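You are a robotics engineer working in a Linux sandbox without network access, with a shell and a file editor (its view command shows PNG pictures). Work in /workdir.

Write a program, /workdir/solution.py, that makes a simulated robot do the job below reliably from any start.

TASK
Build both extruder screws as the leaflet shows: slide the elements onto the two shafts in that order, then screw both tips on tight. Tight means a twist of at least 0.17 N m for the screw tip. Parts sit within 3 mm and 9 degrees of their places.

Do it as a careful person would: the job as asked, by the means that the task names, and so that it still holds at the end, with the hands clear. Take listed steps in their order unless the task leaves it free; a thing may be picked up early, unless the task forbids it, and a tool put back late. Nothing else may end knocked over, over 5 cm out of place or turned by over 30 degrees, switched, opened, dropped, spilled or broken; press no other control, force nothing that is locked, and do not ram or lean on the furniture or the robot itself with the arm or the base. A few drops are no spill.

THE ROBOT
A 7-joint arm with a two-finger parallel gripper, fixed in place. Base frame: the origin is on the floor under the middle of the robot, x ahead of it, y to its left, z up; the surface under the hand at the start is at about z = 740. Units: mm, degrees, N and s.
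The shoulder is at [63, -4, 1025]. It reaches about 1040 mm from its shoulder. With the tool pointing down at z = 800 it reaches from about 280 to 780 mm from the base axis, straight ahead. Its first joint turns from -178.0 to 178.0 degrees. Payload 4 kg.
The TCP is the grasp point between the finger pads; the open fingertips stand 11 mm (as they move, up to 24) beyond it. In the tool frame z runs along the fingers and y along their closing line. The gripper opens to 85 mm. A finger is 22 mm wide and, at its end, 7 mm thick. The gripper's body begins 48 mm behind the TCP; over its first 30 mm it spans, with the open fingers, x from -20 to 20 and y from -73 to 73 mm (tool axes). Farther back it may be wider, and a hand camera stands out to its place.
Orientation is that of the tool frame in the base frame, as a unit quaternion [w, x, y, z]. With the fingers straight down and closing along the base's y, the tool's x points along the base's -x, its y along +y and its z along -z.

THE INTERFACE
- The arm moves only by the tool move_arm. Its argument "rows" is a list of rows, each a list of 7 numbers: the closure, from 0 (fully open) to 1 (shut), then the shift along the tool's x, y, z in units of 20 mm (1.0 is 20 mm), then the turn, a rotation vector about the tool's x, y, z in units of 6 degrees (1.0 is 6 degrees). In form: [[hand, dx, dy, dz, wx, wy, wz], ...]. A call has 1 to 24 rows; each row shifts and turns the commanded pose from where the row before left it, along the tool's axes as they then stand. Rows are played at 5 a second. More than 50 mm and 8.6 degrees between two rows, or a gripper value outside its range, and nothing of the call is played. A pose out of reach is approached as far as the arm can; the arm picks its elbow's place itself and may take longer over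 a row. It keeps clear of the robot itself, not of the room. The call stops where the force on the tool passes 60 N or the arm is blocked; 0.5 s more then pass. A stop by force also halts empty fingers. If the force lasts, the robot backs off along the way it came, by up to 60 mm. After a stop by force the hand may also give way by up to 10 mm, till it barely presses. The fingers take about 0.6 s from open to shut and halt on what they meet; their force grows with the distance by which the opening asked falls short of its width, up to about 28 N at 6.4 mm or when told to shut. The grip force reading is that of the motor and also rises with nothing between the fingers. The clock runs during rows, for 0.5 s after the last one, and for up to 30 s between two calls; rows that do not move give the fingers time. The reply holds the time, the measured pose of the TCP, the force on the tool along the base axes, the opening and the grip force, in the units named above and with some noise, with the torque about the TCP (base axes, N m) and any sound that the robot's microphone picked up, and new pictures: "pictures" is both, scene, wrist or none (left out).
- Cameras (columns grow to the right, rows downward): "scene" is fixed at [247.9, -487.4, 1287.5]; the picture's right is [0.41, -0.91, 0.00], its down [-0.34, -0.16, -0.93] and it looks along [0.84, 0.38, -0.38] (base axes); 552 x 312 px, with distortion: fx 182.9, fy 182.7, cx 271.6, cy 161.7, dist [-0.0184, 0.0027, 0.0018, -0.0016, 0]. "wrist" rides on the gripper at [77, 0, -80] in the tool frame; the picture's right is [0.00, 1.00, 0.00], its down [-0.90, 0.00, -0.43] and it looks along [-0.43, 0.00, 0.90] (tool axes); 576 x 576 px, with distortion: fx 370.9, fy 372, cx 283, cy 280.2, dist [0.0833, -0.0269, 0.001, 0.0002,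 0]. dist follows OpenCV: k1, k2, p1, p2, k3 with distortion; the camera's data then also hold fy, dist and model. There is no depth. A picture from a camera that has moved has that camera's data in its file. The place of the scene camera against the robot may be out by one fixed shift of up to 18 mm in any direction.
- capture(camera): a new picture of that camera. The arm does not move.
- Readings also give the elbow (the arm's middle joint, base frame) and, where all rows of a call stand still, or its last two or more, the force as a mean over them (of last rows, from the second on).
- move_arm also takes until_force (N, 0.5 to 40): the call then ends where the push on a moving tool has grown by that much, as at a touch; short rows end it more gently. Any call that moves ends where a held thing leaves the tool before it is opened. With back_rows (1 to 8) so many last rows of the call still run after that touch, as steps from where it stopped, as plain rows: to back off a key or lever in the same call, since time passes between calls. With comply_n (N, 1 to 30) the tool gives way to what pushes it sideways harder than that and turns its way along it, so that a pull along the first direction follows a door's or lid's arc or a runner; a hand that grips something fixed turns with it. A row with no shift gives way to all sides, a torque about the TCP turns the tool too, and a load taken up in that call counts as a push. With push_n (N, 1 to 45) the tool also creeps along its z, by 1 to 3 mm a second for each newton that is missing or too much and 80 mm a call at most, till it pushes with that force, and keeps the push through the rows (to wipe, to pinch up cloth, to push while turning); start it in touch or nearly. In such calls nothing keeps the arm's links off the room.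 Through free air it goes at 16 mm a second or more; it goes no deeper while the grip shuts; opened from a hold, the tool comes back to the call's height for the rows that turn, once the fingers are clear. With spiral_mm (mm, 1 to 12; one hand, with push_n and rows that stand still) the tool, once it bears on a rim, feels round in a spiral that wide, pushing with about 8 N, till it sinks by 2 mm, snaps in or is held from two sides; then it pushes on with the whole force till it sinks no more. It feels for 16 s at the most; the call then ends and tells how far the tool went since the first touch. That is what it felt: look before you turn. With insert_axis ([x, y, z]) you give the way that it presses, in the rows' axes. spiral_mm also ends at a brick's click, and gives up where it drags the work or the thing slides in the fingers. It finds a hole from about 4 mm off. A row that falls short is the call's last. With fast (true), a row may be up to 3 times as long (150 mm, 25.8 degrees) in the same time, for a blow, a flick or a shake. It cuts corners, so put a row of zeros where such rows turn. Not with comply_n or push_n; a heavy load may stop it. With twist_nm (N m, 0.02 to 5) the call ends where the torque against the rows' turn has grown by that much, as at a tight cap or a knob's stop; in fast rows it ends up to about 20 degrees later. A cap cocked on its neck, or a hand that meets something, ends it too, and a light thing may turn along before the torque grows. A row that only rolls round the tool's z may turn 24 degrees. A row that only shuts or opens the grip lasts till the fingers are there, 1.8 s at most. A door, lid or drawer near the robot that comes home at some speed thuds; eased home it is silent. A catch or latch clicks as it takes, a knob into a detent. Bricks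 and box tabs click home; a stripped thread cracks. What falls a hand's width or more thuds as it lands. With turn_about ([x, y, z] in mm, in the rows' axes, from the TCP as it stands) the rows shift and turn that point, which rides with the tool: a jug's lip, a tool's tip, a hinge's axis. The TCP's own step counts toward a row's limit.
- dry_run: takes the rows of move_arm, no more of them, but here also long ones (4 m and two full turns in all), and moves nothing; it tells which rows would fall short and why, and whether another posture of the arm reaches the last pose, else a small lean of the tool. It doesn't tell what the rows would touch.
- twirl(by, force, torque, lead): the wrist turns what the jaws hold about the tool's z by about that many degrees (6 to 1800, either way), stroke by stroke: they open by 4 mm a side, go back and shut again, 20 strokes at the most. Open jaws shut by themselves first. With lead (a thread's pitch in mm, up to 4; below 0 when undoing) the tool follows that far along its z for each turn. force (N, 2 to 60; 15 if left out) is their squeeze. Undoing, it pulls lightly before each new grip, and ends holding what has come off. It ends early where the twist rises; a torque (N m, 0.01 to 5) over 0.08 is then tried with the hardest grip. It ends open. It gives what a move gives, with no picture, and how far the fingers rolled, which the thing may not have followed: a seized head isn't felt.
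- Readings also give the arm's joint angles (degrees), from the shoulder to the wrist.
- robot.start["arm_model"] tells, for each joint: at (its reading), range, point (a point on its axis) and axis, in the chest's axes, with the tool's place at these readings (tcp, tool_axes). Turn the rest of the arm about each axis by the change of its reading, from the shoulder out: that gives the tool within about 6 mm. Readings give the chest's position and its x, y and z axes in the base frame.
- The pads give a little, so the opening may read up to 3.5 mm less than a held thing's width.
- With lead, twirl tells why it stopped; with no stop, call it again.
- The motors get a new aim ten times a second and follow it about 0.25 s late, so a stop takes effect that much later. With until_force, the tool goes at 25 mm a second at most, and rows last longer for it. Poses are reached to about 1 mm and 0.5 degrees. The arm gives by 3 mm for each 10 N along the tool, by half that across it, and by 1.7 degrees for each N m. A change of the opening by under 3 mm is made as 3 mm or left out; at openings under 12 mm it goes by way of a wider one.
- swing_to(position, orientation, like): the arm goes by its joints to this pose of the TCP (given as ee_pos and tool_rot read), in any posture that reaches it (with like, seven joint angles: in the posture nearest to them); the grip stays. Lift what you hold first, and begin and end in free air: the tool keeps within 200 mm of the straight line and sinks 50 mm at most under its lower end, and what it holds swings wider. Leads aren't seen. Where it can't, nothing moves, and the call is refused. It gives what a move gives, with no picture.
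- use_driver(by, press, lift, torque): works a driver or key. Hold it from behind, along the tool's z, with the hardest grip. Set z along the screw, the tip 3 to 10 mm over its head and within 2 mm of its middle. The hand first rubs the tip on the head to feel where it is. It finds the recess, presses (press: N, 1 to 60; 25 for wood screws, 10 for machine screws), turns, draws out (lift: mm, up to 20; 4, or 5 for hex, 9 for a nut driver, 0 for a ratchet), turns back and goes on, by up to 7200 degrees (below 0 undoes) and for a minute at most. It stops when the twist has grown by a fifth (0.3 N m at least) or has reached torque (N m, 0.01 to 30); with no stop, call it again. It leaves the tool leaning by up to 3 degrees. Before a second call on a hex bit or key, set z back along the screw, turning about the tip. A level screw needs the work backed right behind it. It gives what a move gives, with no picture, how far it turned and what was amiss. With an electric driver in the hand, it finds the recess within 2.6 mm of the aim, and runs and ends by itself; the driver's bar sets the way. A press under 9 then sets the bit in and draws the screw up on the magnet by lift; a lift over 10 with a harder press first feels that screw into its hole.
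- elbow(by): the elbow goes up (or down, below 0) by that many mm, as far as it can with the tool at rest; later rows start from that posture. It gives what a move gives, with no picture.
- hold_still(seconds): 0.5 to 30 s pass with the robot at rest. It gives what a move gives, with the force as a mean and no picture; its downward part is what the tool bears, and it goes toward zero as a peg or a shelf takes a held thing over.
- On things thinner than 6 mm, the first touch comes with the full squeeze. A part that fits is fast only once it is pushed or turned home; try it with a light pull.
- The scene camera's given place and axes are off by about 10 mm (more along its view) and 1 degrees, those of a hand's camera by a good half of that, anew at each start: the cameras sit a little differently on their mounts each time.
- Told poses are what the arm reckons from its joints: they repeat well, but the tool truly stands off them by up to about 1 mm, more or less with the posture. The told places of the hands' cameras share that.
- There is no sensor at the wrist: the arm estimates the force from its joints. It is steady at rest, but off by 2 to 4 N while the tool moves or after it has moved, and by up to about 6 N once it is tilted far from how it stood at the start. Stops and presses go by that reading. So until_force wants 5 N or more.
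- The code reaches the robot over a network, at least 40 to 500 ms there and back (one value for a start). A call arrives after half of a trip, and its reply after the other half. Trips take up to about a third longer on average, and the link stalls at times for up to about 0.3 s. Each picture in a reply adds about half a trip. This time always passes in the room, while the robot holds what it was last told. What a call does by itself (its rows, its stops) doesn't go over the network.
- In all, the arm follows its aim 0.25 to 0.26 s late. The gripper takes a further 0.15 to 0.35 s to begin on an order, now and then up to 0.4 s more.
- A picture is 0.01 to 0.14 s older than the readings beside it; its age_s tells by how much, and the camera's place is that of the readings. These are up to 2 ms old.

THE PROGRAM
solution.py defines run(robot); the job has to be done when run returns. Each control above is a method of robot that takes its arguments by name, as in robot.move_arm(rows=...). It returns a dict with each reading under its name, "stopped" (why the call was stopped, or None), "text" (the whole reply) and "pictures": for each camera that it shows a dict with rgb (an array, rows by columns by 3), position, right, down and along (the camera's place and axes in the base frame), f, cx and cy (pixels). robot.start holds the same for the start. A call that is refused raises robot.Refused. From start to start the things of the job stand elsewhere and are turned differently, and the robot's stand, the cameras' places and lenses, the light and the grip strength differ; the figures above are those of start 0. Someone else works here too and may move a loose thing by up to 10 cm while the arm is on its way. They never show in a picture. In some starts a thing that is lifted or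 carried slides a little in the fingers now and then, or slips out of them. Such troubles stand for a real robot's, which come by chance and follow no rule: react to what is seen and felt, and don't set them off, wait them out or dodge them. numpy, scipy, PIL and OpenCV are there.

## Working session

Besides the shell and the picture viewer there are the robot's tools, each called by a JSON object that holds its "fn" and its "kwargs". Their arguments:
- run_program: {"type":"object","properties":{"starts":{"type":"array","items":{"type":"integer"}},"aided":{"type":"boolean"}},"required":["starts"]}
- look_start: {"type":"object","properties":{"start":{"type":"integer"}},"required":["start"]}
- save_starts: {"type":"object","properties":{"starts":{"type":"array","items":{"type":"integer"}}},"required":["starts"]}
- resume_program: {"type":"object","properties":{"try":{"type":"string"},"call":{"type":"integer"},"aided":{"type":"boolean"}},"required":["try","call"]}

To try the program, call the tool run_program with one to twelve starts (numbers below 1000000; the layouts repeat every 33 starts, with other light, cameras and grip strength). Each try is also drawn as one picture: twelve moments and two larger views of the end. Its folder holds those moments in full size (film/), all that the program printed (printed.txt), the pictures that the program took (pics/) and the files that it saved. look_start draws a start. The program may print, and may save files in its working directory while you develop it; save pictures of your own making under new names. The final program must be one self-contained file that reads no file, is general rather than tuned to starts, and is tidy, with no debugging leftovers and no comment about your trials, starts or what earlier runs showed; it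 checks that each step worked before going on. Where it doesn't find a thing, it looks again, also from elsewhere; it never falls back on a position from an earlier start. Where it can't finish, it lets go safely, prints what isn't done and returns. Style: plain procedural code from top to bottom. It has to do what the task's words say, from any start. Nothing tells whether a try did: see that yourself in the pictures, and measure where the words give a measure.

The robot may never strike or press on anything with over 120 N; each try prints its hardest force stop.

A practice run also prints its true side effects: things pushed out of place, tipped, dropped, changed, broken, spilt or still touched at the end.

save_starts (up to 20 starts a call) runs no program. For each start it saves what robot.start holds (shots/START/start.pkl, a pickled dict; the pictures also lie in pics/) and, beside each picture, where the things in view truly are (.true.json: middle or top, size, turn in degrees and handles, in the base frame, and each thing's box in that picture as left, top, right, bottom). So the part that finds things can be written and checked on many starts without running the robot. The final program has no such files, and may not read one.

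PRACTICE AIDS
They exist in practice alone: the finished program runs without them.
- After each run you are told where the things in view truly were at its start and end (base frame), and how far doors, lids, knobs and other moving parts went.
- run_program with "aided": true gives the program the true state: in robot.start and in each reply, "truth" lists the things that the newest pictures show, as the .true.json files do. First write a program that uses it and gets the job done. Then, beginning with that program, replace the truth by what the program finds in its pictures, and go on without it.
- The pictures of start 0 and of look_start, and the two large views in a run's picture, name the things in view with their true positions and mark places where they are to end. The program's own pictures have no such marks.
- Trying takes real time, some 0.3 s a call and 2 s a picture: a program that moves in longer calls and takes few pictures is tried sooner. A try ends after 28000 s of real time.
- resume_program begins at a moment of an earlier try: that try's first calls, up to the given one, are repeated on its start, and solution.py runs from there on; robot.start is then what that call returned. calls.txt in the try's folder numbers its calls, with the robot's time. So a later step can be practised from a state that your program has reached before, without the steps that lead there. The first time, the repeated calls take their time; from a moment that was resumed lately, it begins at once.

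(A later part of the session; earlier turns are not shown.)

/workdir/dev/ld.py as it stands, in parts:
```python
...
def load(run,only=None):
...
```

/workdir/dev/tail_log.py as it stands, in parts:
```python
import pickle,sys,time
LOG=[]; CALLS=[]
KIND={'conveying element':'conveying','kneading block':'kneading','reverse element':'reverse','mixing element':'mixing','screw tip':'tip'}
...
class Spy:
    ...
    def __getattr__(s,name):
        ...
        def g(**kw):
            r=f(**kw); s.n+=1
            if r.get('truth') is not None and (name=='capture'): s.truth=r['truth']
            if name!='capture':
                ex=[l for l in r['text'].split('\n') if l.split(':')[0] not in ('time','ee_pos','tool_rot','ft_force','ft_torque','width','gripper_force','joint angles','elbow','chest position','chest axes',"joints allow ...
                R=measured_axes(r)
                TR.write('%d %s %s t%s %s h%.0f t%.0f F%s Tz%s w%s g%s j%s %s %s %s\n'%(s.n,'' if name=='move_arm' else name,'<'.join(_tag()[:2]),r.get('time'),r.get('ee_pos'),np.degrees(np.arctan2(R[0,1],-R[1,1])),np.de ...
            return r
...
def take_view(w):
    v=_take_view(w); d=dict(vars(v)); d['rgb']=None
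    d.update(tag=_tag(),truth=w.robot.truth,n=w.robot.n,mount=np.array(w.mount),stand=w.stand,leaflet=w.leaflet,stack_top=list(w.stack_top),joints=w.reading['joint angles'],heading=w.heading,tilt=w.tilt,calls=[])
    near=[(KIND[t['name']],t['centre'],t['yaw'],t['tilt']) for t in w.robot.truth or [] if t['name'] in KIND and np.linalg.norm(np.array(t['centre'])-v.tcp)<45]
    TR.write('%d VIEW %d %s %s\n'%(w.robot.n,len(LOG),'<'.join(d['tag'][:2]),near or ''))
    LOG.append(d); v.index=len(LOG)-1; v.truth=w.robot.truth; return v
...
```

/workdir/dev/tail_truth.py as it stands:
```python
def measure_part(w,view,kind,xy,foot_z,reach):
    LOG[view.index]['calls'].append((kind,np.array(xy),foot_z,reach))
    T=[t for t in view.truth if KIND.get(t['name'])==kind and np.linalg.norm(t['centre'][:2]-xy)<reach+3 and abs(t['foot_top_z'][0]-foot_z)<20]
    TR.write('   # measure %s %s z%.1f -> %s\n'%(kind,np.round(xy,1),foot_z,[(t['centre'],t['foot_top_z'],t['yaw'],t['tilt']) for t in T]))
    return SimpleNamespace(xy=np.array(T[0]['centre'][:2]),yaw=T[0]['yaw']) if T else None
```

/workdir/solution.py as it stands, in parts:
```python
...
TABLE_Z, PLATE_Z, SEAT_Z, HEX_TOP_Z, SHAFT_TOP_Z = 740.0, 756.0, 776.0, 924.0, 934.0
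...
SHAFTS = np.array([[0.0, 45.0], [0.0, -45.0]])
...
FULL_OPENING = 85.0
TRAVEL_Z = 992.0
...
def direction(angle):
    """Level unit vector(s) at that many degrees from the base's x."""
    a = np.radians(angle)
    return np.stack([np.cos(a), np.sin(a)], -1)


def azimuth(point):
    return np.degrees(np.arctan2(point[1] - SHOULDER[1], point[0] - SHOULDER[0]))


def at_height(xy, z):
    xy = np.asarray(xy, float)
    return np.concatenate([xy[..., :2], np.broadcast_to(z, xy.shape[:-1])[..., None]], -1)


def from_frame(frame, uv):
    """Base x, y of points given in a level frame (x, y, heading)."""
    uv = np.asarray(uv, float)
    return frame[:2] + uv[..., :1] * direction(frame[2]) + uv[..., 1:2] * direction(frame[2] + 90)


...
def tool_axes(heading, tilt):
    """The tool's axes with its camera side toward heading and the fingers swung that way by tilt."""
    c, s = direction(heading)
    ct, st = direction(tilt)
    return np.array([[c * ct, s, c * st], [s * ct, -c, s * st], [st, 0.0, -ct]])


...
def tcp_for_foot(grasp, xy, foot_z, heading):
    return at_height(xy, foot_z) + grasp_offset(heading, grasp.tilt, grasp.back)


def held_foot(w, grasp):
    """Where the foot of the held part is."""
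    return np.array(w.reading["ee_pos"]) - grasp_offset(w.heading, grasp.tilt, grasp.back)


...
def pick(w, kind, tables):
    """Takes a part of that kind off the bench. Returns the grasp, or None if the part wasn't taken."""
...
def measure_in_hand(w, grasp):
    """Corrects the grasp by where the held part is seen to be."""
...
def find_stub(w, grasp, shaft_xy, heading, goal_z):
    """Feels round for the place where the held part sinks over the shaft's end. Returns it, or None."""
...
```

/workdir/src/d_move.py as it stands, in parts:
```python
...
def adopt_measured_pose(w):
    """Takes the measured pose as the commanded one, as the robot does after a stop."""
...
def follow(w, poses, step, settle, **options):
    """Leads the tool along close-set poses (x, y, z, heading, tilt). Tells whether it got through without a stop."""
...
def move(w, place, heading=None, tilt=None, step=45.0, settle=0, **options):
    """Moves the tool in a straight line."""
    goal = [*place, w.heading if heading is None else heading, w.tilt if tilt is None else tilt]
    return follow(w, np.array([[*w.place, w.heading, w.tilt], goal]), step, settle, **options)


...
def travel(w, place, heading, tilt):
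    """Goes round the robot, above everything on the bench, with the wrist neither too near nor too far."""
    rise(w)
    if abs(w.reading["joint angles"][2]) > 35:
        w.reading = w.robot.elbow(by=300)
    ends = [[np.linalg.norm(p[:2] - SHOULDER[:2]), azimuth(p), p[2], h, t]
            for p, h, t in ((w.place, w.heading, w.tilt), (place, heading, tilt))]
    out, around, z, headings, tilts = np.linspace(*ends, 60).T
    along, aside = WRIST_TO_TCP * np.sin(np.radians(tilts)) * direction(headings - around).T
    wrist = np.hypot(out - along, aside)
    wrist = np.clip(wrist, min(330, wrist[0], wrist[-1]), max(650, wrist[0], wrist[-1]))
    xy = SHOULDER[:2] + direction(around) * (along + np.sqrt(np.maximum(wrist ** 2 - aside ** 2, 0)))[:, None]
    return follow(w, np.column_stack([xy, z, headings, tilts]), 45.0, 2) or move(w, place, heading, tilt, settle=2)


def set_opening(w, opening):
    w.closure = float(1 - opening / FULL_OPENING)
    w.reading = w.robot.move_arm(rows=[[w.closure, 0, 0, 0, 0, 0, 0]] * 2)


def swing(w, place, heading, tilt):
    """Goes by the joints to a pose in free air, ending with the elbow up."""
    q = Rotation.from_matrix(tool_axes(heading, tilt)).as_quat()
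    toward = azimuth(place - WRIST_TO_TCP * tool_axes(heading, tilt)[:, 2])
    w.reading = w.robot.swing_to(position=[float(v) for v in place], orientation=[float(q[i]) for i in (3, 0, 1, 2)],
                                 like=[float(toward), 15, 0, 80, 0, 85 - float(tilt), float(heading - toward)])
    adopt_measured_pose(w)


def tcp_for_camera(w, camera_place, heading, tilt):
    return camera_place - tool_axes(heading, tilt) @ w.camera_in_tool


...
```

```bash
cd /workdir; T=runs/018_start10/trace.txt; awk '/choose_part conveying \[ 558/{f=1} /choose_part conveying \[646/{f=0} f' $T | tail -22 | cut -c1-190; echo; awk '/choose_part tip \[625/{f=1} /choose_part tip \[660/{f=0} f' $T | tail -n +12 | grep -v "set_opening" | sed 's/ j\[[^]]*\]//' | cut -c1-170; cat > dev/times.py <<'E'
import sys,re,collections
D=collections.Counter(); N=collections.Counter(); t0=0
for l in open(sys.argv[1]+'/trace.txt'):
    m=re.match(r'\d+ (\w*) (\S+) t([\d.]+) ',l)
    if m: t=float(m[3]); D[m[1]+' '+m[2]]+=t-t0; N[m[1]+' '+m[2]]+=1; t0=t
print(', '.join('%s %d/%d'%(k.strip(),v,N[k]) for k,v in D.most_common(30)))
E
python3 dev/times.py runs/018_start10
```

```text
197 elbow travel<hover t379.3 [434.6, 202.5, 991.1] h-43 t35 F[0.0, 1.5, 0.9] Tz-0.43 w41.6 g0.0 j[77, 22, 33, 105, 28, 59, -104] {'by': 300}  ['out of reach, approached as far as the arm ca
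198  travel<hover t382.5 [557.4, -182.6, 992.2] h-76 t35 F[-0.2, -0.4, -0.8] Tz-0.21 w41.6 g0.1 j[26, 29, 41, 96, 18, 48, -77]   
199 VIEW 55 pick<fit_part 
   # measure conveying [ 557.4 -190. ] z740.0 -> [([557.0, -191.0, 753.0], [740.0, 766.0], 31.0, 0)]
200  set_opening<hover t384.8 [557.4, -182.3, 992.1] h-76 t35 F[-0.3, -0.4, -0.8] Tz-0.2 w41.6 g0.0 j[26, 29, 41, 96, 18, 48, -77]   
201 elbow travel<hover t386.1 [557.5, -182.2, 992.2] h-76 t35 F[-1.4, -0.8, 0.3] Tz-0.13 w41.6 g0.0 j[23, 28, 36, 96, 22, 49, -81] {'by': 300}  ['out of reach, approached as far as the arm c
202  travel<hover t390.5 [552.1, -194.2, 992.6] h34 t35 F[0.5, 1.1, -0.1] Tz-0.36 w42.0 g0.1 j[-78, 41, -64, 94, 7, 46, 58]   
203  pick<fit_part t392.5 [553.2, -194.0, 812.9] h34 t35 F[1.6, 0.5, 1.3] Tz-0.12 w41.6 g0.0 j[-71, 56, -51, 104, 16, 22, 61]   
204 VIEW 56 pick<fit_part 
   # measure conveying [ 557. -191.] z740.0 -> [([557.0, -191.0, 753.0], [740.0, 766.0], 31.0, 0)]
205  pick<fit_part t394.0 [553.5, -193.5, 801.2] h34 t35 F[1.3, -0.3, 0.8] Tz0.04 w41.6 g0.2 j[-71, 57, -50, 104, 16, 21, 61]   
206  pick<fit_part t396.4 [553.8, -194.3, 767.7] h34 t35 F[1.6, 1.3, 0.6] Tz-0.08 w41.6 g0.1 j[-70, 61, -47, 104, 18, 18, 62] {'until_force': 8}  
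207  set_opening<pick t398.5 [553.7, -194.2, 767.9] h34 t35 F[1.6, 1.4, 1.8] Tz-0.09 w29.3 g21.6 j[-70, 61, -47, 104, 18, 18, 62]   
208  rise<pick t400.3 [552.6, -193.7, 991.7] h34 t35 F[-1.4, -0.2, -0.2] Tz-0.36 w29.3 g22.1 j[-78, 40, -63, 94, 7, 46, 58]   
   # pick h34 t35 back0.0 cost0.8 room157.0 direct1
209 VIEW 57 measure_in_hand<thread_element [('conveying', [557.0, -191.0, 977.0], 31.0, 0)]
   # measure conveying [ 558.3 -189.9] z963.7 -> [([557.0, -191.0, 977.0], [964.0, 990.0], 31.0, 0)]
210 elbow travel<thread_element t403.6 [552.6, -193.7, 991.4] h34 t35 F[-0.4, -0.1, -0.6] Tz-0.09 w29.3 g21.6 j[-50, 26, -13, 95, -35, 53, 92] {'by': 300}  ['out of reach, approached as far 
211  travel<thread_element t405.8 [554.4, 0.1, 991.5] h80 t35 F[1.6, 1.5, -1.0] Tz-0.02 w0.0 g18.3 j[-36, 33, -24, 86, -24, 68, 105]  stopped in row 7: the held thing left the tool; the comm
212  travel<thread_element t407.4 [540.5, 50.5, 992.1] h93 t35 F[0.4, 0.0, 0.7] Tz0.0 w0.0 g17.8 j[-31, 35, -27, 83, -20, 73, 108]   
213 VIEW 58 thread_element<fit_part 
214  find_stub<thread_element t409.3 [540.5, 50.8, 969.1] h93 t35 F[-0.9, 0.4, 0.4] Tz-0.11 w0.0 g17.4 j[-31, 36, -27, 85, -20, 70, 109]   

403  pick<fit_part t755.8 [626.0, 63.1, 765.4] h-28 t-0 F[-0.6, 1.7, -0.6] Tz-0.1 w37.7 g0.1 {'until_force': 8}  
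405  rise<pick t759.4 [625.9, 63.0, 992.1] h-28 t-0 F[-0.8, 1.5, -2.5] Tz-0.3 w23.7 g21.7   
   # pick h-29 t0 back0.0 cost0.0 room16.8 direct1
406 VIEW 103 measure_in_hand<screw_tip [('tip', [625.0, 64.0, 980.0], -78.0, 0)]
   # measure tip [625.9  63. ] z966.1 -> [([625.0, 64.0, 980.0], [966.0, 994.0], -78.0, 0)]
407  travel<screw_tip t764.9 [540.5, 147.2, 991.9] h107 t0 F[0.3, -0.7, -0.3] Tz-0.03 w23.7 g22.0   
408 VIEW 104 screw_tip<fit_part [('tip', [541.0, 146.0, 980.0], 58.0, 0)]
409  find_stub<screw_tip t766.7 [541.1, 146.7, 966.9] h107 t0 F[-0.7, 0.1, -1.5] Tz-0.21 w23.7 g21.8   
410  lower<find_stub t769.2 [539.7, 146.8, 954.0] h107 t0 F[-3.1, 0.0, 0.7] Tz-0.04 w23.7 g21.8 {'until_force': 8} stopped in row 9: the force on the tool changed by as m
411  screw_tip<fit_part t774.9 [540.5, 144.1, 953.2] h-66 t0 F[-2.5, -2.4, 2.4] Tz-0.3 w23.7 g22.6   
412  screw_tip<fit_part t775.9 [540.4, 144.1, 953.1] h-73 t0 F[-6.2, -2.6, 3.6] Tz-0.24 w23.7 g21.8   
413 VIEW 105 screw_tip<fit_part [('conveying', [540.0, 145.0, 911.0], -90.0, 0), ('tip', [540.0, 145.0, 942.0], -119.0, 0)]
415  stroke<screw_tip t783.9 [541.1, 146.6, 951.0] h100 t0 F[-0.9, 1.5, 0.1] Tz-0.16 w36.8 g0.1   
416  stroke<screw_tip t785.1 [540.7, 146.7, 951.8] h107 t0 F[-1.2, 0.9, -0.2] Tz-0.22 w36.8 g0.1   
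418  stroke<screw_tip t792.4 [540.5, 144.1, 950.9] h-66 t-0 F[-3.5, -0.1, -0.3] Tz-0.14 w23.2 g21.8   
419  stroke<screw_tip t793.4 [540.3, 144.0, 950.9] h-73 t-0 F[-3.5, 0.0, 0.8] Tz-0.26 w23.2 g21.9   
420 VIEW 106 screw_tip<fit_part [('conveying', [540.0, 145.0, 911.0], -90.0, 0), ('tip', [540.0, 145.0, 941.0], 62.0, 0)]
422  stroke<screw_tip t801.5 [541.8, 146.3, 951.6] h100 t-0 F[-0.3, 0.1, -2.3] Tz-0.15 w36.8 g0.1   
423  stroke<screw_tip t802.7 [541.8, 146.7, 951.6] h107 t-0 F[-1.0, -0.2, -0.7] Tz-0.3 w36.8 g0.1   
425  stroke<screw_tip t810.0 [540.4, 144.2, 951.2] h-66 t-0 F[-7.2, 0.3, 1.1] Tz-0.24 w23.2 g21.9   
426  stroke<screw_tip t811.0 [540.2, 144.1, 951.2] h-73 t-0 F[-5.7, 1.4, 1.1] Tz-0.31 w23.2 g21.4   
427 VIEW 107 screw_tip<fit_part [('conveying', [540.0, 145.0, 911.0], -90.0, 0), ('tip', [540.0, 145.0, 941.0], -118.0, 0)]
429  stroke<screw_tip t819.3 [541.5, 146.0, 951.6] h100 t0 F[0.1, 0.7, -1.3] Tz-0.14 w36.8 g0.1   
430  stroke<screw_tip t820.6 [541.5, 145.9, 951.5] h107 t0 F[-0.8, 1.4, -1.0] Tz-0.09 w36.8 g0.1   
432  stroke<screw_tip t827.9 [540.1, 144.8, 950.9] h-66 t-0 F[-5.8, 1.2, -0.1] Tz-0.06 w23.7 g22.1   
433  stroke<screw_tip t828.9 [540.1, 144.9, 950.8] h-73 t-0 F[-5.2, 1.2, -0.8] Tz-0.2 w23.7 g22.2   
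434 VIEW 108 screw_tip<fit_part [('conveying', [540.0, 145.0, 911.0], -90.0, 0), ('tip', [540.0, 145.0, 940.0], 63.0, 0)]
436  stroke<screw_tip t837.0 [541.7, 145.8, 951.1] h100 t-0 F[0.3, -0.1, -0.4] Tz-0.06 w36.8 g0.1   
437  stroke<screw_tip t838.2 [541.5, 146.1, 951.6] h107 t-0 F[-0.5, 0.4, -2.2] Tz-0.11 w36.8 g0.0   
439  stroke<screw_tip t845.4 [540.1, 144.7, 951.1] h-66 t-0 F[-5.9, 2.5, 2.0] Tz-0.05 w23.7 g21.8   
440  stroke<screw_tip t846.5 [540.1, 144.7, 951.1] h-73 t-0 F[-6.2, 1.3, 3.1] Tz-0.02 w23.7 g21.8   
441 VIEW 109 screw_tip<fit_part [('conveying', [540.0, 145.0, 911.0], -90.0, 0), ('tip', [540.0, 145.0, 940.0], -117.0, 0)]
443  stroke<screw_tip t854.6 [542.5, 145.5, 951.7] h99 t0 F[-0.4, -0.3, -0.3] Tz-0.35 w36.8 g0.0   
444  stroke<screw_tip t855.8 [542.2, 145.7, 951.7] h107 t0 F[0.4, 0.5, -2.4] Tz-0.21 w36.8 g0.0   
446  stroke<screw_tip t863.0 [540.3, 144.9, 950.9] h-66 t-0 F[-7.5, 2.4, -0.9] Tz-0.18 w23.7 g21.8   
447  stroke<screw_tip t864.0 [540.3, 144.8, 950.8] h-73 t-0 F[-6.8, 2.4, 0.2] Tz-0.2 w23.7 g21.5   
448 VIEW 110 screw_tip<fit_part [('conveying', [540.0, 145.0, 911.0], -90.0, 0), ('tip', [540.0, 145.0, 939.0], 63.0, 0)]
450  stroke<screw_tip t872.2 [542.7, 145.2, 951.4] h99 t0 F[-0.1, -0.7, -1.2] Tz-0.06 w36.8 g0.0   
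451  stroke<screw_tip t873.4 [542.6, 145.4, 951.6] h107 t0 F[-0.1, 1.4, 0.1] Tz-0.08 w36.8 g0.1   
453  stroke<screw_tip t880.8 [539.9, 145.0, 950.8] h-66 t-0 F[-6.3, 4.0, -1.0] Tz-0.08 w23.7 g21.4   
454  stroke<screw_tip t881.9 [539.9, 144.9, 950.8] h-73 t-0 F[-6.8, 3.8, -1.3] Tz-0.11 w23.7 g21.6   
455 VIEW 111 screw_tip<fit_part [('conveying', [540.0, 145.0, 911.0], -90.0, 0), ('tip', [540.0, 145.0, 938.0], -117.0, 0)]
457  stroke<screw_tip t890.1 [543.3, 144.9, 951.1] h100 t-0 F[-1.0, -0.8, -0.9] Tz0.0 w36.8 g0.0   
458  stroke<screw_tip t891.3 [543.1, 144.7, 951.6] h107 t-0 F[-1.4, -0.2, -1.4] Tz0.0 w36.8 g0.1   
460  stroke<screw_tip t898.7 [540.2, 144.4, 950.7] h-65 t-0 F[-6.8, 2.3, 0.1] Tz-0.09 w23.7 g22.0   
461  stroke<screw_tip t899.7 [540.7, 142.9, 950.6] h-73 t-0 F[-6.3, 0.9, 0.9] Tz-0.03 w23.9 g21.6   
462 VIEW 112 screw_tip<fit_part [('conveying', [540.0, 145.0, 911.0], -91.0, 0), ('tip', [540.0, 145.0, 938.0], 77.0, 0)]
464  stroke<screw_tip t907.4 [544.1, 144.5, 951.9] h77 t-0 F[0.5, -1.0, -0.8] Tz-0.19 w37.2 g0.1   
466  stroke<screw_tip t911.4 [541.1, 145.9, 951.3] h77 t-1 F[-33.5, 2.2, 5.8] Tz0.0 w23.9 g21.8   
467  stroke<screw_tip t916.0 [538.4, 145.7, 952.5] h-42 t-0 F[10.8, 19.6, -0.7] Tz0.0 w23.7 g21.6 {'twist_nm': 0.3}  
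468 VIEW 113 screw_tip<fit_part [('conveying', [540.0, 145.0, 911.0], -92.0, 0), ('tip', [540.0, 145.0, 938.0], 66.0, 0)]
470  stroke<screw_tip t922.9 [543.1, 144.9, 951.4] h77 t-0 F[-1.6, -0.1, 0.9] Tz-0.01 w36.8 g0.1   
472  stroke<screw_tip t926.8 [540.9, 145.8, 951.4] h77 t-1 F[-32.0, 2.2, 8.0] Tz0.09 w23.7 g22.2   
473  stroke<screw_tip t931.4 [537.6, 146.3, 952.7] h-42 t0 F[11.6, 22.7, -0.8] Tz0.16 w23.7 g21.9 {'twist_nm': 0.3}  
474 VIEW 114 screw_tip<fit_part [('conveying', [540.0, 145.0, 911.0], -93.0, 0), ('tip', [540.0, 145.0, 938.0], 64.0, 0)]
476  stroke<screw_tip t938.5 [542.0, 145.0, 951.0] h77 t-0 F[0.4, 0.8, -0.9] Tz-0.32 w36.8 g0.2   
478  stroke<screw_tip t942.5 [540.6, 145.3, 950.7] h78 t-0 F[-30.2, 2.4, 5.6] Tz-0.26 w23.2 g21.5   
479  stroke<screw_tip t945.0 [540.6, 145.2, 950.1] h42 t-1 F[0.8, 2.2, -1.6] Tz-0.09 w23.9 g21.7 {'twist_nm': 0.3} stopped in row 7: the torque grew by the amount asked; 
480 VIEW 115 screw_tip<fit_part [('conveying', [540.0, 145.0, 911.0], -94.0, 0), ('tip', [540.0, 145.0, 938.0], 63.0, 0)]
482  rise<travel t948.1 [540.6, 144.6, 991.7] h42 t-1 F[0.6, -0.5, 0.0] Tz-0.22 w37.2 g0.1   
483  travel<look_along t952.1 [433.2, 200.4, 991.8] h-43 t35 F[-1.4, 0.6, -1.6] Tz-0.29 w37.2 g0.0   
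484 VIEW 116 look_along<look_at_shafts 
   # fit_part tip 0 DONE
stroke<screw_tip 242/74, pick<fit_part 107/54, travel<hover 102/36, set_opening<hover 89/36, set_opening<stroke 82/40, travel<look_along 77/22, lower<thread_element 60/23, lower<find_stub 58/17, travel<thread_element 53/16, elbow travel<hover 39/16, rise<pick 34/18, set_opening<pick 33/18, set_opening<thread_element 33/14, find_stub<thread_element 28/15, rise<travel 22/16, elbow travel<thread_element 17/5, travel<look_from_above 17/7, elbow travel<look_along 15/7, screw_tip<fit_part 13/4, travel<screw_tip 8/2, swing_to swing<look_from_above 8/1, find_stub<screw_tip 5/4, set_opening<_run_code 5/1, set_aside<fit_part 5/2, thread_element<fit_part 4/4, rise<hover 4/2, set_opening<screw_tip 4/2, travel<set_aside 2/1, set_opening<set_aside 1/1
```

```bash
cd /workdir; T=runs/018_start10/trace.txt; grep -E "VIEW.*screw_tip" $T | tail -13 | sed "s/.*('tip'/tip/" | tr '\n' ' '; echo; grep -n "choose_part tip \[625" -B3 $T | cut -c1-150; sed -n 392,400p runs/018_start10/calls.txt | cut -c1-150; python3 - <<'E'
import pickle,numpy as np
d=pickle.load(open('shots/10/start.pkl','rb'))
print([j['range'] for j in d['arm_model']['joints']] if 'joints' in d['arm_model'] else d['arm_model'])
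L=pickle.load(open('runs/018_start10/log.pkl','rb'))
for i in (58,59,60,85,86,87):
    print(i,[(t['centre'],t['yaw'],t['tilt']) for t in L[i]['truth'] if abs(t['centre'][0]-566)<10 and abs(t['centre'][1]+39)<10])
print(L[101]['mount'],L[101]['stand'],L[101]['leaflet'])
E
```

```text
tip, [532.0, 339.0, 980.0], 152.0, 0)] tip, [541.0, 54.0, 980.0], -147.0, 0)] tip, [540.0, 55.0, 942.0], 31.0, 0)] tip, [540.0, 55.0, 941.0], -156.0, 0)] tip, [540.0, 55.0, 941.0], 22.0, 0)] tip, [540.0, 55.0, 940.0], -158.0, 0)] tip, [540.0, 55.0, 940.0], 22.0, 0)] tip, [540.0, 55.0, 939.0], -157.0, 0)] tip, [540.0, 55.0, 938.0], 22.0, 0)] tip, [540.0, 55.0, 938.0], -127.0, 0)] tip, [540.0, 55.0, 938.0], -132.0, 0)] tip, [540.0, 55.0, 938.0], -138.0, 0)] tip, [540.0, 55.0, 938.0], -139.0, 0)] 
482-393  travel<look_along t739.6 [433.8, 201.3, 991.6] h-43 t35 F[-0.9, -0.5, 0.3] Tz-0.09 w42.4 g0.1 j[66, 20, 18, 104, 33, 62, -110]   
483-394 VIEW 100 look_along<look_at_shafts 
484-   # fit_part conveying 1 DONE
485:   # choose_part tip [625.  62.] doubt1.5 h6 t0 back0.0 cost0.0 room15.6 direct1
392 737.5 s move_arm
393 739.6 s move_arm
394 739.9 s capture
395 742.1 s move_arm
396 745.2 s move_arm
397 745.5 s capture
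398 747.4 s move_arm
399 749.6 s move_arm
400 751.8 s move_arm
{'at': [-39.59, 35.68, -82.66, 81.12, 35.38, 92.89, 140.66], 'range': [[-175.0, 175.0], [-126.0, 126.0], [-175.0, 175.0], [2.0, 145.0], [-175.0, 175.0], [-117.0, 117.0], [-175.0, 175.0]], 'point': [[60.0, 0.0, -128.4], [56.6, -4.1, 0.0], [147.1, -87.3, 170.9], [238.2, -161.6, 345.5], [395.8, -25.9, 359.9], [477.6, 41.3, 365.4], [477.6, 41.6, 198.0]], 'axis': [[0.0, 0.0, 1.0], [0.6373, 0.7706, 0.0], [-0.4494, 0.3717, -0.8123], [-0.5394, 0.6119, 0.5785], [-0.7729, -0.6324, -0.0518], [-0.6332, 0.774, 0.0002], [-0.0009, -0.001, 1.0]], 'slides': [False, False, False, False, False, False, False], 'tcp': [477.8, 41.7, 55.9], 'tool_axes': [[-1.0, 0.0009, -0.0009], [0.0009, 1.0, 0.001], [0.0009, 0.001, -1.0]]}
58 [([567.0, -39.0, 753.0], 40.0, 0)]
59 [([567.0, -39.0, 753.0], 40.0, 0)]
60 [([567.0, -39.0, 753.0], 40.0, 0)]
85 [([567.0, -39.0, 753.0], 40.0, 0)]
86 [([567.0, -39.0, 753.0], 40.0, 0)]
87 [([567.0, -39.0, 753.0], 40.0, 0)]
[-0.53980049  4.37867555 12.87482317  0.11864921  0.35748689  0.0353634 ] [5.40377576e+02 1.00622408e+02 1.32065614e-02] [755.84868268 132.43752997   1.01320656]
```

```bash
cd /workdir; python3 - <<'E'
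p='src/d_move.py'; s=open(p).read()
s=s.replace('''def set_opening(w, opening):
    w.closure = float(1 - opening / FULL_OPENING)
    w.reading = w.robot.move_arm(rows=[[w.closure, 0, 0, 0, 0, 0, 0]] * 2)
''','''def set_opening(w, opening):
    closure = float(1 - opening / FULL_OPENING)
    if closure != w.closure:
        w.closure = closure
        w.reading = w.robot.move_arm(rows=[[closure, 0, 0, 0, 0, 0, 0]] * 2)


def roll(w, opening, heading):
    """Sets the opening, then turns the upright hand briskly about its own axis."""
    w.closure = float(1 - opening / FULL_OPENING)
    count = int(np.ceil(abs(heading - w.heading) / 22))
    rows = [[w.closure, 0, 0, 0, 0, 0, float(w.heading - heading) / count / 6]] * count
    w.reading = w.robot.move_arm(rows=[[w.closure, 0, 0, 0, 0, 0, 0]] * 2 + rows)
    w.heading, w.axes = heading, tool_axes(heading, 0.0)
    if w.reading["stopped"]:
        adopt_measured_pose(w)
''')
s=s.replace('''    return follow(w, np.column_stack([xy, z, headings, tilts]), 45.0, 2) or move(w, place, heading, tilt, settle=2)''','''    return follow(w, np.column_stack([xy, z, headings, tilts]), 45.0, 1)''')
s=s.replace('[2]) > 35','[2]) > 55')
open(p,'w').write(s)
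p='dev/tail_log.py'; s=open(p).read()
s=s.replace("""'%d %s %s t%s %s h%.0f""","""'%d %s %s t%s r%.1f %s h%.0f""").replace("""r.get('time'),r.get('ee_pos'),np.degrees(np.arctan2(R[0,1]""","""r.get('time'),time.time()-T0,r.get('ee_pos'),np.degrees(np.arctan2(R[0,1]""").replace("LOG=[]; CALLS=[]","LOG=[]; T0=time.time()")
s=s.replace("""if r.get('truth') is not None and (name=='capture'): s.truth=r['truth']""","""if r.get('truth') is not None: s.truth=r['truth']""")
open(p,'w').write(s)
E
cat > dev/e_tip.py <<'E'
def _run(robot):
    w = SimpleNamespace(robot=robot, reading=robot.start, closure=0.5, mount=np.array([-0.54,4.38,12.87,.119,.357,.035]), stand=np.array([540.38,100.62,0.013]), leaflet=np.array([755.8,132.4,1.0]),
                        camera_in_tool=np.array([77,0,-80.]), stack_top=[924,924], parts=[SimpleNamespace(kind='tip',xy=np.array([625.,63]),doubt=1.5,yaw=None)])
    adopt_measured_pose(w)
    grasp=pick(w,'tip',{})
    shaft_xy = from_frame(w.stand, SHAFTS[0]); az=azimuth(shaft_xy)
    measure_in_hand(w, grasp)
    heading = az + 80
    travel(w, at_height(tcp_for_foot(grasp, shaft_xy, 0, heading), TRAVEL_Z), heading, 0.0)
    take_view(w)
    def yaw(): return [(t['yaw'],t['centre'][2]) for t in robot.truth if t['name']=='screw tip' and t['centre'][2]>900]
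    xy = find_stub(w, grasp, shaft_xy, heading, HEX_TOP_Z); print('set',yaw())
    move(w, tcp_for_foot(grasp, xy, held_foot(w, grasp)[2] - 2.5, heading - 160), heading - 160); print(yaw())
    set_opening(w,36); grasp.back=0; move(w,tcp_for_foot(grasp,xy,924.5,0))
    for i in range(5):
        roll(w,36,az+120); roll(w,0,az-120); print(yaw(),end=' ')
    def tz(n=6):
        R=[robot.hold_still(seconds=.5) for _ in range(n)]; T=np.array([r['ft_torque'][2] for r in R]); F=np.mean([r['ft_force'] for r in R],0); p=np.array(R[-1]['ee_pos'])[:2]-xy
        return 'Tz %.2f sd %.2f F%s rxF %.2f %s'%(T.mean(),T.std(),np.round(F),(p[0]*F[1]-p[1]*F[0])/1000,yaw())
    for load in (20,26):
        roll(w,36,az+60); print('\nopen',tz()); set_opening(w,0); print('shut',tz())
        def at(h): return tcp_for_foot(grasp, xy + load * direction(h - 90), 924.5, h)
        move(w,at(w.heading),step=3); print('loaded',tz())
        for d in ([20,20,15,10,5,5,5,5,5,10,15] if load==20 else [10,10,20]):
            h=w.heading-d; move(w,at(h),h); print(round(h),tz())
        move(w,tcp_for_foot(grasp,xy,924.5,0),step=5); print('unloaded',tz())
        set_opening(w,36); print('open',tz())
E
cat src/[a-z]_*.py dev/tail_log.py dev/tail_truth.py dev/e_tip.py > solution.py; python3 -c "import solution"
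```

```text
(no output)
```

{"fn": "resume_program", "kwargs": {"try": "018_start10", "call": 394, "aided": true}}

```text
start 10: the program ran to its end; ended at 1056 s after 196 calls; force stops 0; side effects: none; picture: runs/019_start10/film.png
truly, at the start (base frame, mm): conveying element middle [710.0, 160.0, 753.0], turned 32.0 degrees; kneading block middle [484.0, 237.0, 750.0], turned 27.0 degrees; reverse element middle [627.0, 203.0, 747.0], turned -120.0 degrees; conveying element middle [596.0, 359.0, 753.0], turned 70.0 degrees; mixing element middle [429.0, 54.0, 748.0], turned 21.0 degrees; kneading block middle [517.0, 398.0, 750.0], turned -70.0 degrees; conveying element middle [541.0, 276.0, 753.0], turned 62.0 degrees; conveying element middle [557.0, -191.0, 753.0], turned 31.0 degrees; kneading block middle [715.0, -1.0, 750.0], turned -81.0 degrees; reverse element middle [691.0, -278.0, 747.0], turned 61.0 degrees; conveying element middle [646.0, -76.0, 753.0], turned 48.0 degrees; mixing element middle [403.0, -25.0, 748.0], turned -29.0 degrees; kneading block middle [720.0, -181.0, 750.0], turned 42.0 degrees; conveying element middle [637.0, 116.0, 753.0], turned -61.0 degrees; screw tip middle [661.0, 419.0, 754.0], turned 173.0 degrees; screw tip middle [625.0, 63.0, 754.0], turned -78.0 degrees
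truly, at the end (base frame, mm): conveying element middle [540.0, 145.0, 789.0], turned -91.0 degrees; kneading block middle [540.0, 55.0, 888.0], turned 91.0 degrees; reverse element middle [540.0, 55.0, 829.0], turned -90.0 degrees; conveying element middle [540.0, 55.0, 789.0], turned 90.0 degrees; mixing element middle [540.0, 145.0, 870.0], turned -93.0 degrees; kneading block middle [540.0, 55.0, 812.0], turned -90.0 degrees; conveying element middle [540.0, 55.0, 911.0], turned 90.0 degrees; conveying element middle [540.0, 145.0, 911.0], turned -95.0 degrees; kneading block middle [540.0, 145.0, 888.0], turned -95.0 degrees; reverse element middle [540.0, 145.0, 829.0], turned 88.0 degrees; conveying element middle [540.0, 55.0, 849.0], turned 89.0 degrees; mixing element middle [540.0, 55.0, 870.0], turned -30.0 degrees; kneading block middle [540.0, 145.0, 812.0], turned 88.0 degrees; conveying element middle [540.0, 145.0, 849.0], turned -93.0 degrees; screw tip middle [661.0, 419.0, 754.0], turned 173.0 degrees; screw tip middle [540.0, 145.0, 938.0], turned 53.0 degrees
set [(48.0, 943.0)]
[(-109.0, 942.0)]
[(5.0, 941.0)] [(122.0, 940.0)] [(-118.0, 940.0)] [(2.0, 939.0)] [(122.0, 938.0)] 
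open Tz -0.16 sd 0.01 F[-1. -0. -2.] rxF 0.00 [(121.0, 938.0)]
shut Tz -0.20 sd 0.01 F[-3.  1. -1.] rxF 0.00 [(121.0, 938.0)]
loaded Tz -0.32 sd 0.01 F[-40.   2.   3.] rxF 0.05 [(121.0, 938.0)]
57 Tz -0.11 sd 0.01 F[-31.  14.   2.] rxF 0.04 [(102.0, 938.0)]
37 Tz -0.13 sd 0.01 F[-19.  19.  -0.] rxF 0.03 [(83.0, 938.0)]
22 Tz -0.12 sd 0.01 F[-12.  21.   0.] rxF 0.02 [(70.0, 938.0)]
12 Tz -0.10 sd 0.01 F[-6. 25. -1.] rxF -0.01 [(65.0, 938.0)]
7 Tz -0.02 sd 0.01 F[-5. 24.  0.] rxF -0.03 [(65.0, 938.0)]
2 Tz -0.07 sd 0.02 F[-3. 24. -2.] rxF -0.05 [(65.0, 938.0)]
-3 Tz 0.10 sd 0.02 F[-2. 27.  0.] rxF -0.09 [(65.0, 938.0)]
-8 Tz 0.16 sd 0.01 F[-3. 25.  0.] rxF -0.10 [(65.0, 938.0)]
-13 Tz 0.29 sd 0.02 F[-2. 25. -0.] rxF -0.12 [(64.0, 938.0)]
-23 Tz 0.20 sd 0.01 F[ 5. 27.  0.] rxF -0.15 [(59.0, 938.0)]
-38 Tz 0.08 sd 0.01 F[13. 27. -2.] rxF -0.20 [(58.0, 938.0)]
unloaded Tz -0.12 sd 0.01 F[-12.   1.   2.] rxF 0.03 [(60.0, 938.0)]
open Tz -0.01 sd 0.00 F[-1. -0. -1.] rxF 0.01 [(60.0, 938.0)]

open Tz -0.01 sd 0.00 F[-3. -1. -0.] rxF 0.00 [(60.0, 938.0)]
shut Tz 0.01 sd 0.01 F[-5. -1.  2.] rxF 0.01 [(60.0, 938.0)]
loaded Tz -0.20 sd 0.01 F[-39.  -1.   4.] rxF 0.11 [(60.0, 938.0)]
67 Tz -0.11 sd 0.01 F[-33.   6.   1.] rxF 0.12 [(55.0, 938.0)]
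57 Tz -0.01 sd 0.01 F[-29.  10.  -0.] rxF 0.07 [(54.0, 938.0)]
37 Tz 0.01 sd 0.00 F[-21.  20.   1.] rxF -0.02 [(53.0, 938.0)]
unloaded Tz 0.00 sd 0.02 F[-5. -0.  1.] rxF -0.00 [(53.0, 938.0)]
open Tz -0.04 sd 0.01 F[-1.  2.  0.] rxF -0.00 [(53.0, 938.0)]
```

```bash
cd /workdir; tail -1 runs/019_start10/trace.txt; grep -n "roll" runs/019_start10/trace.txt | head -4 | cut -c1-150;  python3 - <<'E'
s=open('dev/e_tip.py').read()
a=s.index('    for load in (20,26)')
s=s[:a]+'''    roll(w,36,az+60)
    for tq in (0.05,0.1,0.15,0.2,0.25,0.3,0.2):
        r=robot.twirl(by=180,force=15,torque=tq,lead=1.25)
        print('\\n',tq,r['ee_pos'],r['joint angles'][6],yaw(),r['stopped'],[l for l in r['text'].split('\\n') if l.split(':')[0] not in ('time','ee_pos','tool_rot','ft_force','ft_torque','width','gripper_force','joint angles','elbow','chest position','chest axes',"joints allow a turn about the tool's z of",'mean force')])
'''
open('dev/e_tip2.py','w').write(s)
E
cat src/[a-z]_*.py dev/tail_log.py dev/tail_truth.py dev/e_tip2.py > solution.py; python3 -c "import solution"
```

```text
cpu 2 real 316
24:19  roll<_run_code t778.5 r416.4 [541.0, 146.3, 950.9] h137 t0 F[-0.1, 0.5, -0.5] Tz-0.14 w35.6 g0.1 j[-19, 54, -78, 82, 52, 85, 80]   
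25:20  roll<_run_code t783.4 r419.7 [539.9, 145.7, 949.9] h-103 t-0 F[-5.2, -3.4, -1.0] Tz0.03 w23.7 g21.4 j[56, 49, 79, 85, -48, 84, -80]   
26:21  roll<_run_code t789.2 r422.2 [540.8, 145.6, 951.3] h137 t-0 F[-0.4, 1.0, 0.3] Tz-0.2 w35.6 g0.0 j[-19, 51, -75, 82, 49, 83, 82]   
27:22  roll<_run_code t794.1 r426.7 [539.7, 145.4, 950.1] h-103 t0 F[-6.3, -3.0, 0.7] Tz-0.07 w23.2 g22.1 j[56, 50, 80, 85, -50, 86, -80]   
```

{"fn": "resume_program", "kwargs": {"try": "018_start10", "call": 394, "aided": true}}

```text
start 10: the program ran to its end; ended at 968 s after 36 calls; force stops 0; side effects: none; picture: runs/020_start10/film.png
truly, at the start (base frame, mm): conveying element middle [710.0, 160.0, 753.0], turned 32.0 degrees; kneading block middle [484.0, 237.0, 750.0], turned 27.0 degrees; reverse element middle [627.0, 203.0, 747.0], turned -120.0 degrees; conveying element middle [596.0, 359.0, 753.0], turned 70.0 degrees; mixing element middle [429.0, 54.0, 748.0], turned 21.0 degrees; kneading block middle [517.0, 398.0, 750.0], turned -70.0 degrees; conveying element middle [541.0, 276.0, 753.0], turned 62.0 degrees; conveying element middle [557.0, -191.0, 753.0], turned 31.0 degrees; kneading block middle [715.0, -1.0, 750.0], turned -81.0 degrees; reverse element middle [691.0, -278.0, 747.0], turned 61.0 degrees; conveying element middle [646.0, -76.0, 753.0], turned 48.0 degrees; mixing element middle [403.0, -25.0, 748.0], turned -29.0 degrees; kneading block middle [720.0, -181.0, 750.0], turned 42.0 degrees; conveying element middle [637.0, 116.0, 753.0], turned -61.0 degrees; screw tip middle [661.0, 419.0, 754.0], turned 173.0 degrees; screw tip middle [625.0, 63.0, 754.0], turned -78.0 degrees
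truly, at the end (base frame, mm): conveying element middle [540.0, 145.0, 789.0], turned -91.0 degrees; kneading block middle [540.0, 55.0, 888.0], turned 91.0 degrees; reverse element middle [540.0, 55.0, 829.0], turned -90.0 degrees; conveying element middle [540.0, 55.0, 789.0], turned 90.0 degrees; mixing element middle [540.0, 145.0, 870.0], turned -94.0 degrees; kneading block middle [540.0, 55.0, 812.0], turned -90.0 degrees; conveying element middle [540.0, 55.0, 911.0], turned 90.0 degrees; conveying element middle [540.0, 145.0, 911.0], turned -96.0 degrees; kneading block middle [540.0, 145.0, 888.0], turned -95.0 degrees; reverse element middle [540.0, 145.0, 829.0], turned 87.0 degrees; conveying element middle [540.0, 55.0, 849.0], turned 89.0 degrees; mixing element middle [540.0, 55.0, 870.0], turned -30.0 degrees; kneading block middle [540.0, 145.0, 812.0], turned 88.0 degrees; conveying element middle [540.0, 145.0, 849.0], turned -93.0 degrees; screw tip middle [661.0, 419.0, 754.0], turned 173.0 degrees; screw tip middle [540.0, 145.0, 938.0], turned 48.0 degrees
set [(49.0, 943.0)]
[(-109.0, 942.0)]
[(8.0, 941.0)] [(123.0, 940.0)] [(-118.0, 940.0)] [(2.0, 939.0)] [(122.0, 938.0)] 
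 0.05 [540.2, 145.7, 950.8] 15.3 [(102.0, 938.0)] the twist at the wrist rose to the torque asked for ['fingers rolled: 17.0', 'strokes: 2', 'stopped: the twist at the wrist rose to the torque asked for']

 0.1 [540.2, 145.5, 950.8] -4.7 [(78.0, 938.0)] the twist at the wrist rose to the torque asked for ['fingers rolled: 18.0', 'strokes: 2', 'stopped: the twist at the wrist rose to the torque asked for']

 0.15 [540.1, 145.3, 950.9] -18.1 [(63.0, 938.0)] the twist at the wrist rose to the torque asked for ['fingers rolled: 2.0', 'strokes: 2', 'stopped: the twist at the wrist rose to the torque asked for']

 0.2 [539.8, 145.2, 950.4] -79.7 [(52.0, 938.0)] the twist at the wrist rose to the torque asked for ['fingers rolled: 161.0', 'strokes: 6', 'stopped: the twist at the wrist rose to the torque asked for']

 0.25 [540.0, 144.5, 950.5] -63.6 [(50.0, 938.0)] None ['fingers rolled: 180.0', 'strokes: 3']

 0.3 [539.9, 144.7, 950.4] -63.5 [(49.0, 938.0)] None ['fingers rolled: 180.0', 'strokes: 3']

 0.2 [539.4, 145.2, 950.7] -174.9 [(48.0, 938.0)] None ['fingers rolled: 180.0', 'strokes: 3']
```

```bash
cd /workdir; tail -1 runs/020_start10/trace.txt; grep  "twirl" runs/020_start10/trace.txt | cut -c1-60; head -2 runs/020_start10/trace.txt | cut -c1-80;  python3 - <<'E'
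s=open('dev/e_tip.py').read()
a=s.index('    for i in range(5)'); b=s.index('    def tz')
s=s[:a]+'''    for i in range(5):
        roll(w,36,az+120); roll(w,20,az-120); print(yaw(),w.reading['gripper_force'],end=' ')
    p=w.place.copy(); move(w,p+[0,0,4],step=2,settle=3); print('pull',w.reading['ft_force'],w.reading['ee_pos'],yaw()); move(w,p,step=2)
    for k in range(3):
        roll(w,36,az+90); set_opening(w,0); print()
        for j in range(3):
            move(w,w.place,w.heading-60,twist_nm=.35); print(yaw(),w.reading['ft_torque'][2],w.reading['width'],w.reading['stopped'],end=' ')
    roll(w,36,az+60)
    for tq in (0.18,0.18,0.18):
        r=robot.twirl(by=120,force=60,torque=tq)
        print('\\n',tq,r['ee_pos'],r['joint angles'][6],yaw(),r['stopped'],[l for l in r['text'].split('\\n') if l.startswith(('fingers','strokes'))])
'''
open('dev/e_tip2.py','w').write(s)
E
cat src/[a-z]_*.py dev/tail_log.py dev/tail_truth.py dev/e_tip2.py > solution.py; python3 -c "import solution"
```

```text
cpu 2 real 270
30 twirl _run_code<_run_module_as_main t841.5 r87.7 [540.2, 
31 twirl _run_code<_run_module_as_main t854.2 r103.8 [540.2,
32 twirl _run_code<_run_module_as_main t866.6 r121.1 [540.1,
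33 twirl _run_code<_run_module_as_main t905.2 r180.6 [539.8,
34 twirl _run_code<_run_module_as_main t926.5 r210.8 [540.0,
35 twirl _run_code<_run_module_as_main t947.1 r243.6 [539.9,
36 twirl _run_code<_run_module_as_main t968.0 r270.1 [539.4,
   # choose_part tip [625.  63.] doubt1.5 h-29 t0 back0.0 cost0.0 room16.8 direc
1  set_opening<hover t742.1 r1.8 [433.9, 201.1, 991.6] h-43 t35 F[-1.0, -0.4, 0.
```

{"fn": "resume_program", "kwargs": {"try": "018_start10", "call": 394, "aided": true}}

```text
start 10: the program ran to its end; ended at 937 s after 49 calls; force stops 0; side effects: none; picture: runs/021_start10/film.png
truly, at the start (base frame, mm): conveying element middle [710.0, 160.0, 753.0], turned 32.0 degrees; kneading block middle [484.0, 237.0, 750.0], turned 27.0 degrees; reverse element middle [627.0, 203.0, 747.0], turned -120.0 degrees; conveying element middle [596.0, 359.0, 753.0], turned 70.0 degrees; mixing element middle [429.0, 54.0, 748.0], turned 21.0 degrees; kneading block middle [517.0, 398.0, 750.0], turned -70.0 degrees; conveying element middle [541.0, 276.0, 753.0], turned 62.0 degrees; conveying element middle [557.0, -191.0, 753.0], turned 31.0 degrees; kneading block middle [715.0, -1.0, 750.0], turned -81.0 degrees; reverse element middle [691.0, -278.0, 747.0], turned 61.0 degrees; conveying element middle [646.0, -76.0, 753.0], turned 48.0 degrees; mixing element middle [403.0, -25.0, 748.0], turned -29.0 degrees; kneading block middle [720.0, -181.0, 750.0], turned 42.0 degrees; conveying element middle [637.0, 116.0, 753.0], turned -61.0 degrees; screw tip middle [661.0, 419.0, 754.0], turned 173.0 degrees; screw tip middle [625.0, 63.0, 754.0], turned -78.0 degrees
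truly, at the end (base frame, mm): conveying element middle [540.0, 145.0, 789.0], turned -91.0 degrees; kneading block middle [540.0, 55.0, 888.0], turned 91.0 degrees; reverse element middle [540.0, 55.0, 829.0], turned -90.0 degrees; conveying element middle [540.0, 55.0, 789.0], turned 90.0 degrees; mixing element middle [540.0, 145.0, 870.0], turned -94.0 degrees; kneading block middle [540.0, 55.0, 812.0], turned -90.0 degrees; conveying element middle [540.0, 55.0, 911.0], turned 90.0 degrees; conveying element middle [540.0, 145.0, 911.0], turned -96.0 degrees; kneading block middle [540.0, 145.0, 888.0], turned -95.0 degrees; reverse element middle [540.0, 145.0, 829.0], turned 87.0 degrees; conveying element middle [540.0, 55.0, 849.0], turned 89.0 degrees; mixing element middle [540.0, 55.0, 870.0], turned -30.0 degrees; kneading block middle [540.0, 145.0, 812.0], turned 88.0 degrees; conveying element middle [540.0, 145.0, 849.0], turned -93.0 degrees; screw tip middle [661.0, 419.0, 754.0], turned 173.0 degrees; screw tip middle [540.0, 145.0, 938.0], turned 48.0 degrees
set [(49.0, 943.0)]
[(-108.0, 942.0)]
[(20.0, 941.0)] 9.0 [(153.0, 941.0)] 9.5 [(-88.0, 940.0)] 8.3 [(33.0, 939.0)] 8.8 [(153.0, 938.0)] 8.3 pull [-5.7, 0.7, -5.5] [540.1, 145.9, 951.8] [(152.0, 938.0)]

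[(92.0, 938.0)] -0.07 23.7 None [(58.0, 938.0)] -0.39 23.7 None [(56.0, 938.0)] -0.16 23.7 stopped in row 3: the torque grew by the amount asked; the commanded pose is now the measured one 
[(55.0, 938.0)] -0.08 23.7 None [(54.0, 938.0)] -0.3 23.7 None [(54.0, 938.0)] -0.14 23.7 stopped in row 4: the torque grew by the amount asked; the commanded pose is now the measured one 
[(53.0, 938.0)] -0.04 23.7 None [(52.0, 938.0)] 0.0 23.9 None [(52.0, 938.0)] -0.2 23.9 None 
 0.18 [540.2, 145.2, 949.4] -72.1 [(50.0, 938.0)] None ['fingers rolled: 120.0', 'strokes: 4']

 0.18 [540.2, 144.7, 949.2] -84.1 [(50.0, 938.0)] the twist at the wrist rose to the torque asked for ['fingers rolled: 12.0', 'strokes: 2']

 0.18 [539.1, 144.4, 948.8] -154.7 [(48.0, 938.0)] None ['fingers rolled: 120.0', 'strokes: 3']
```

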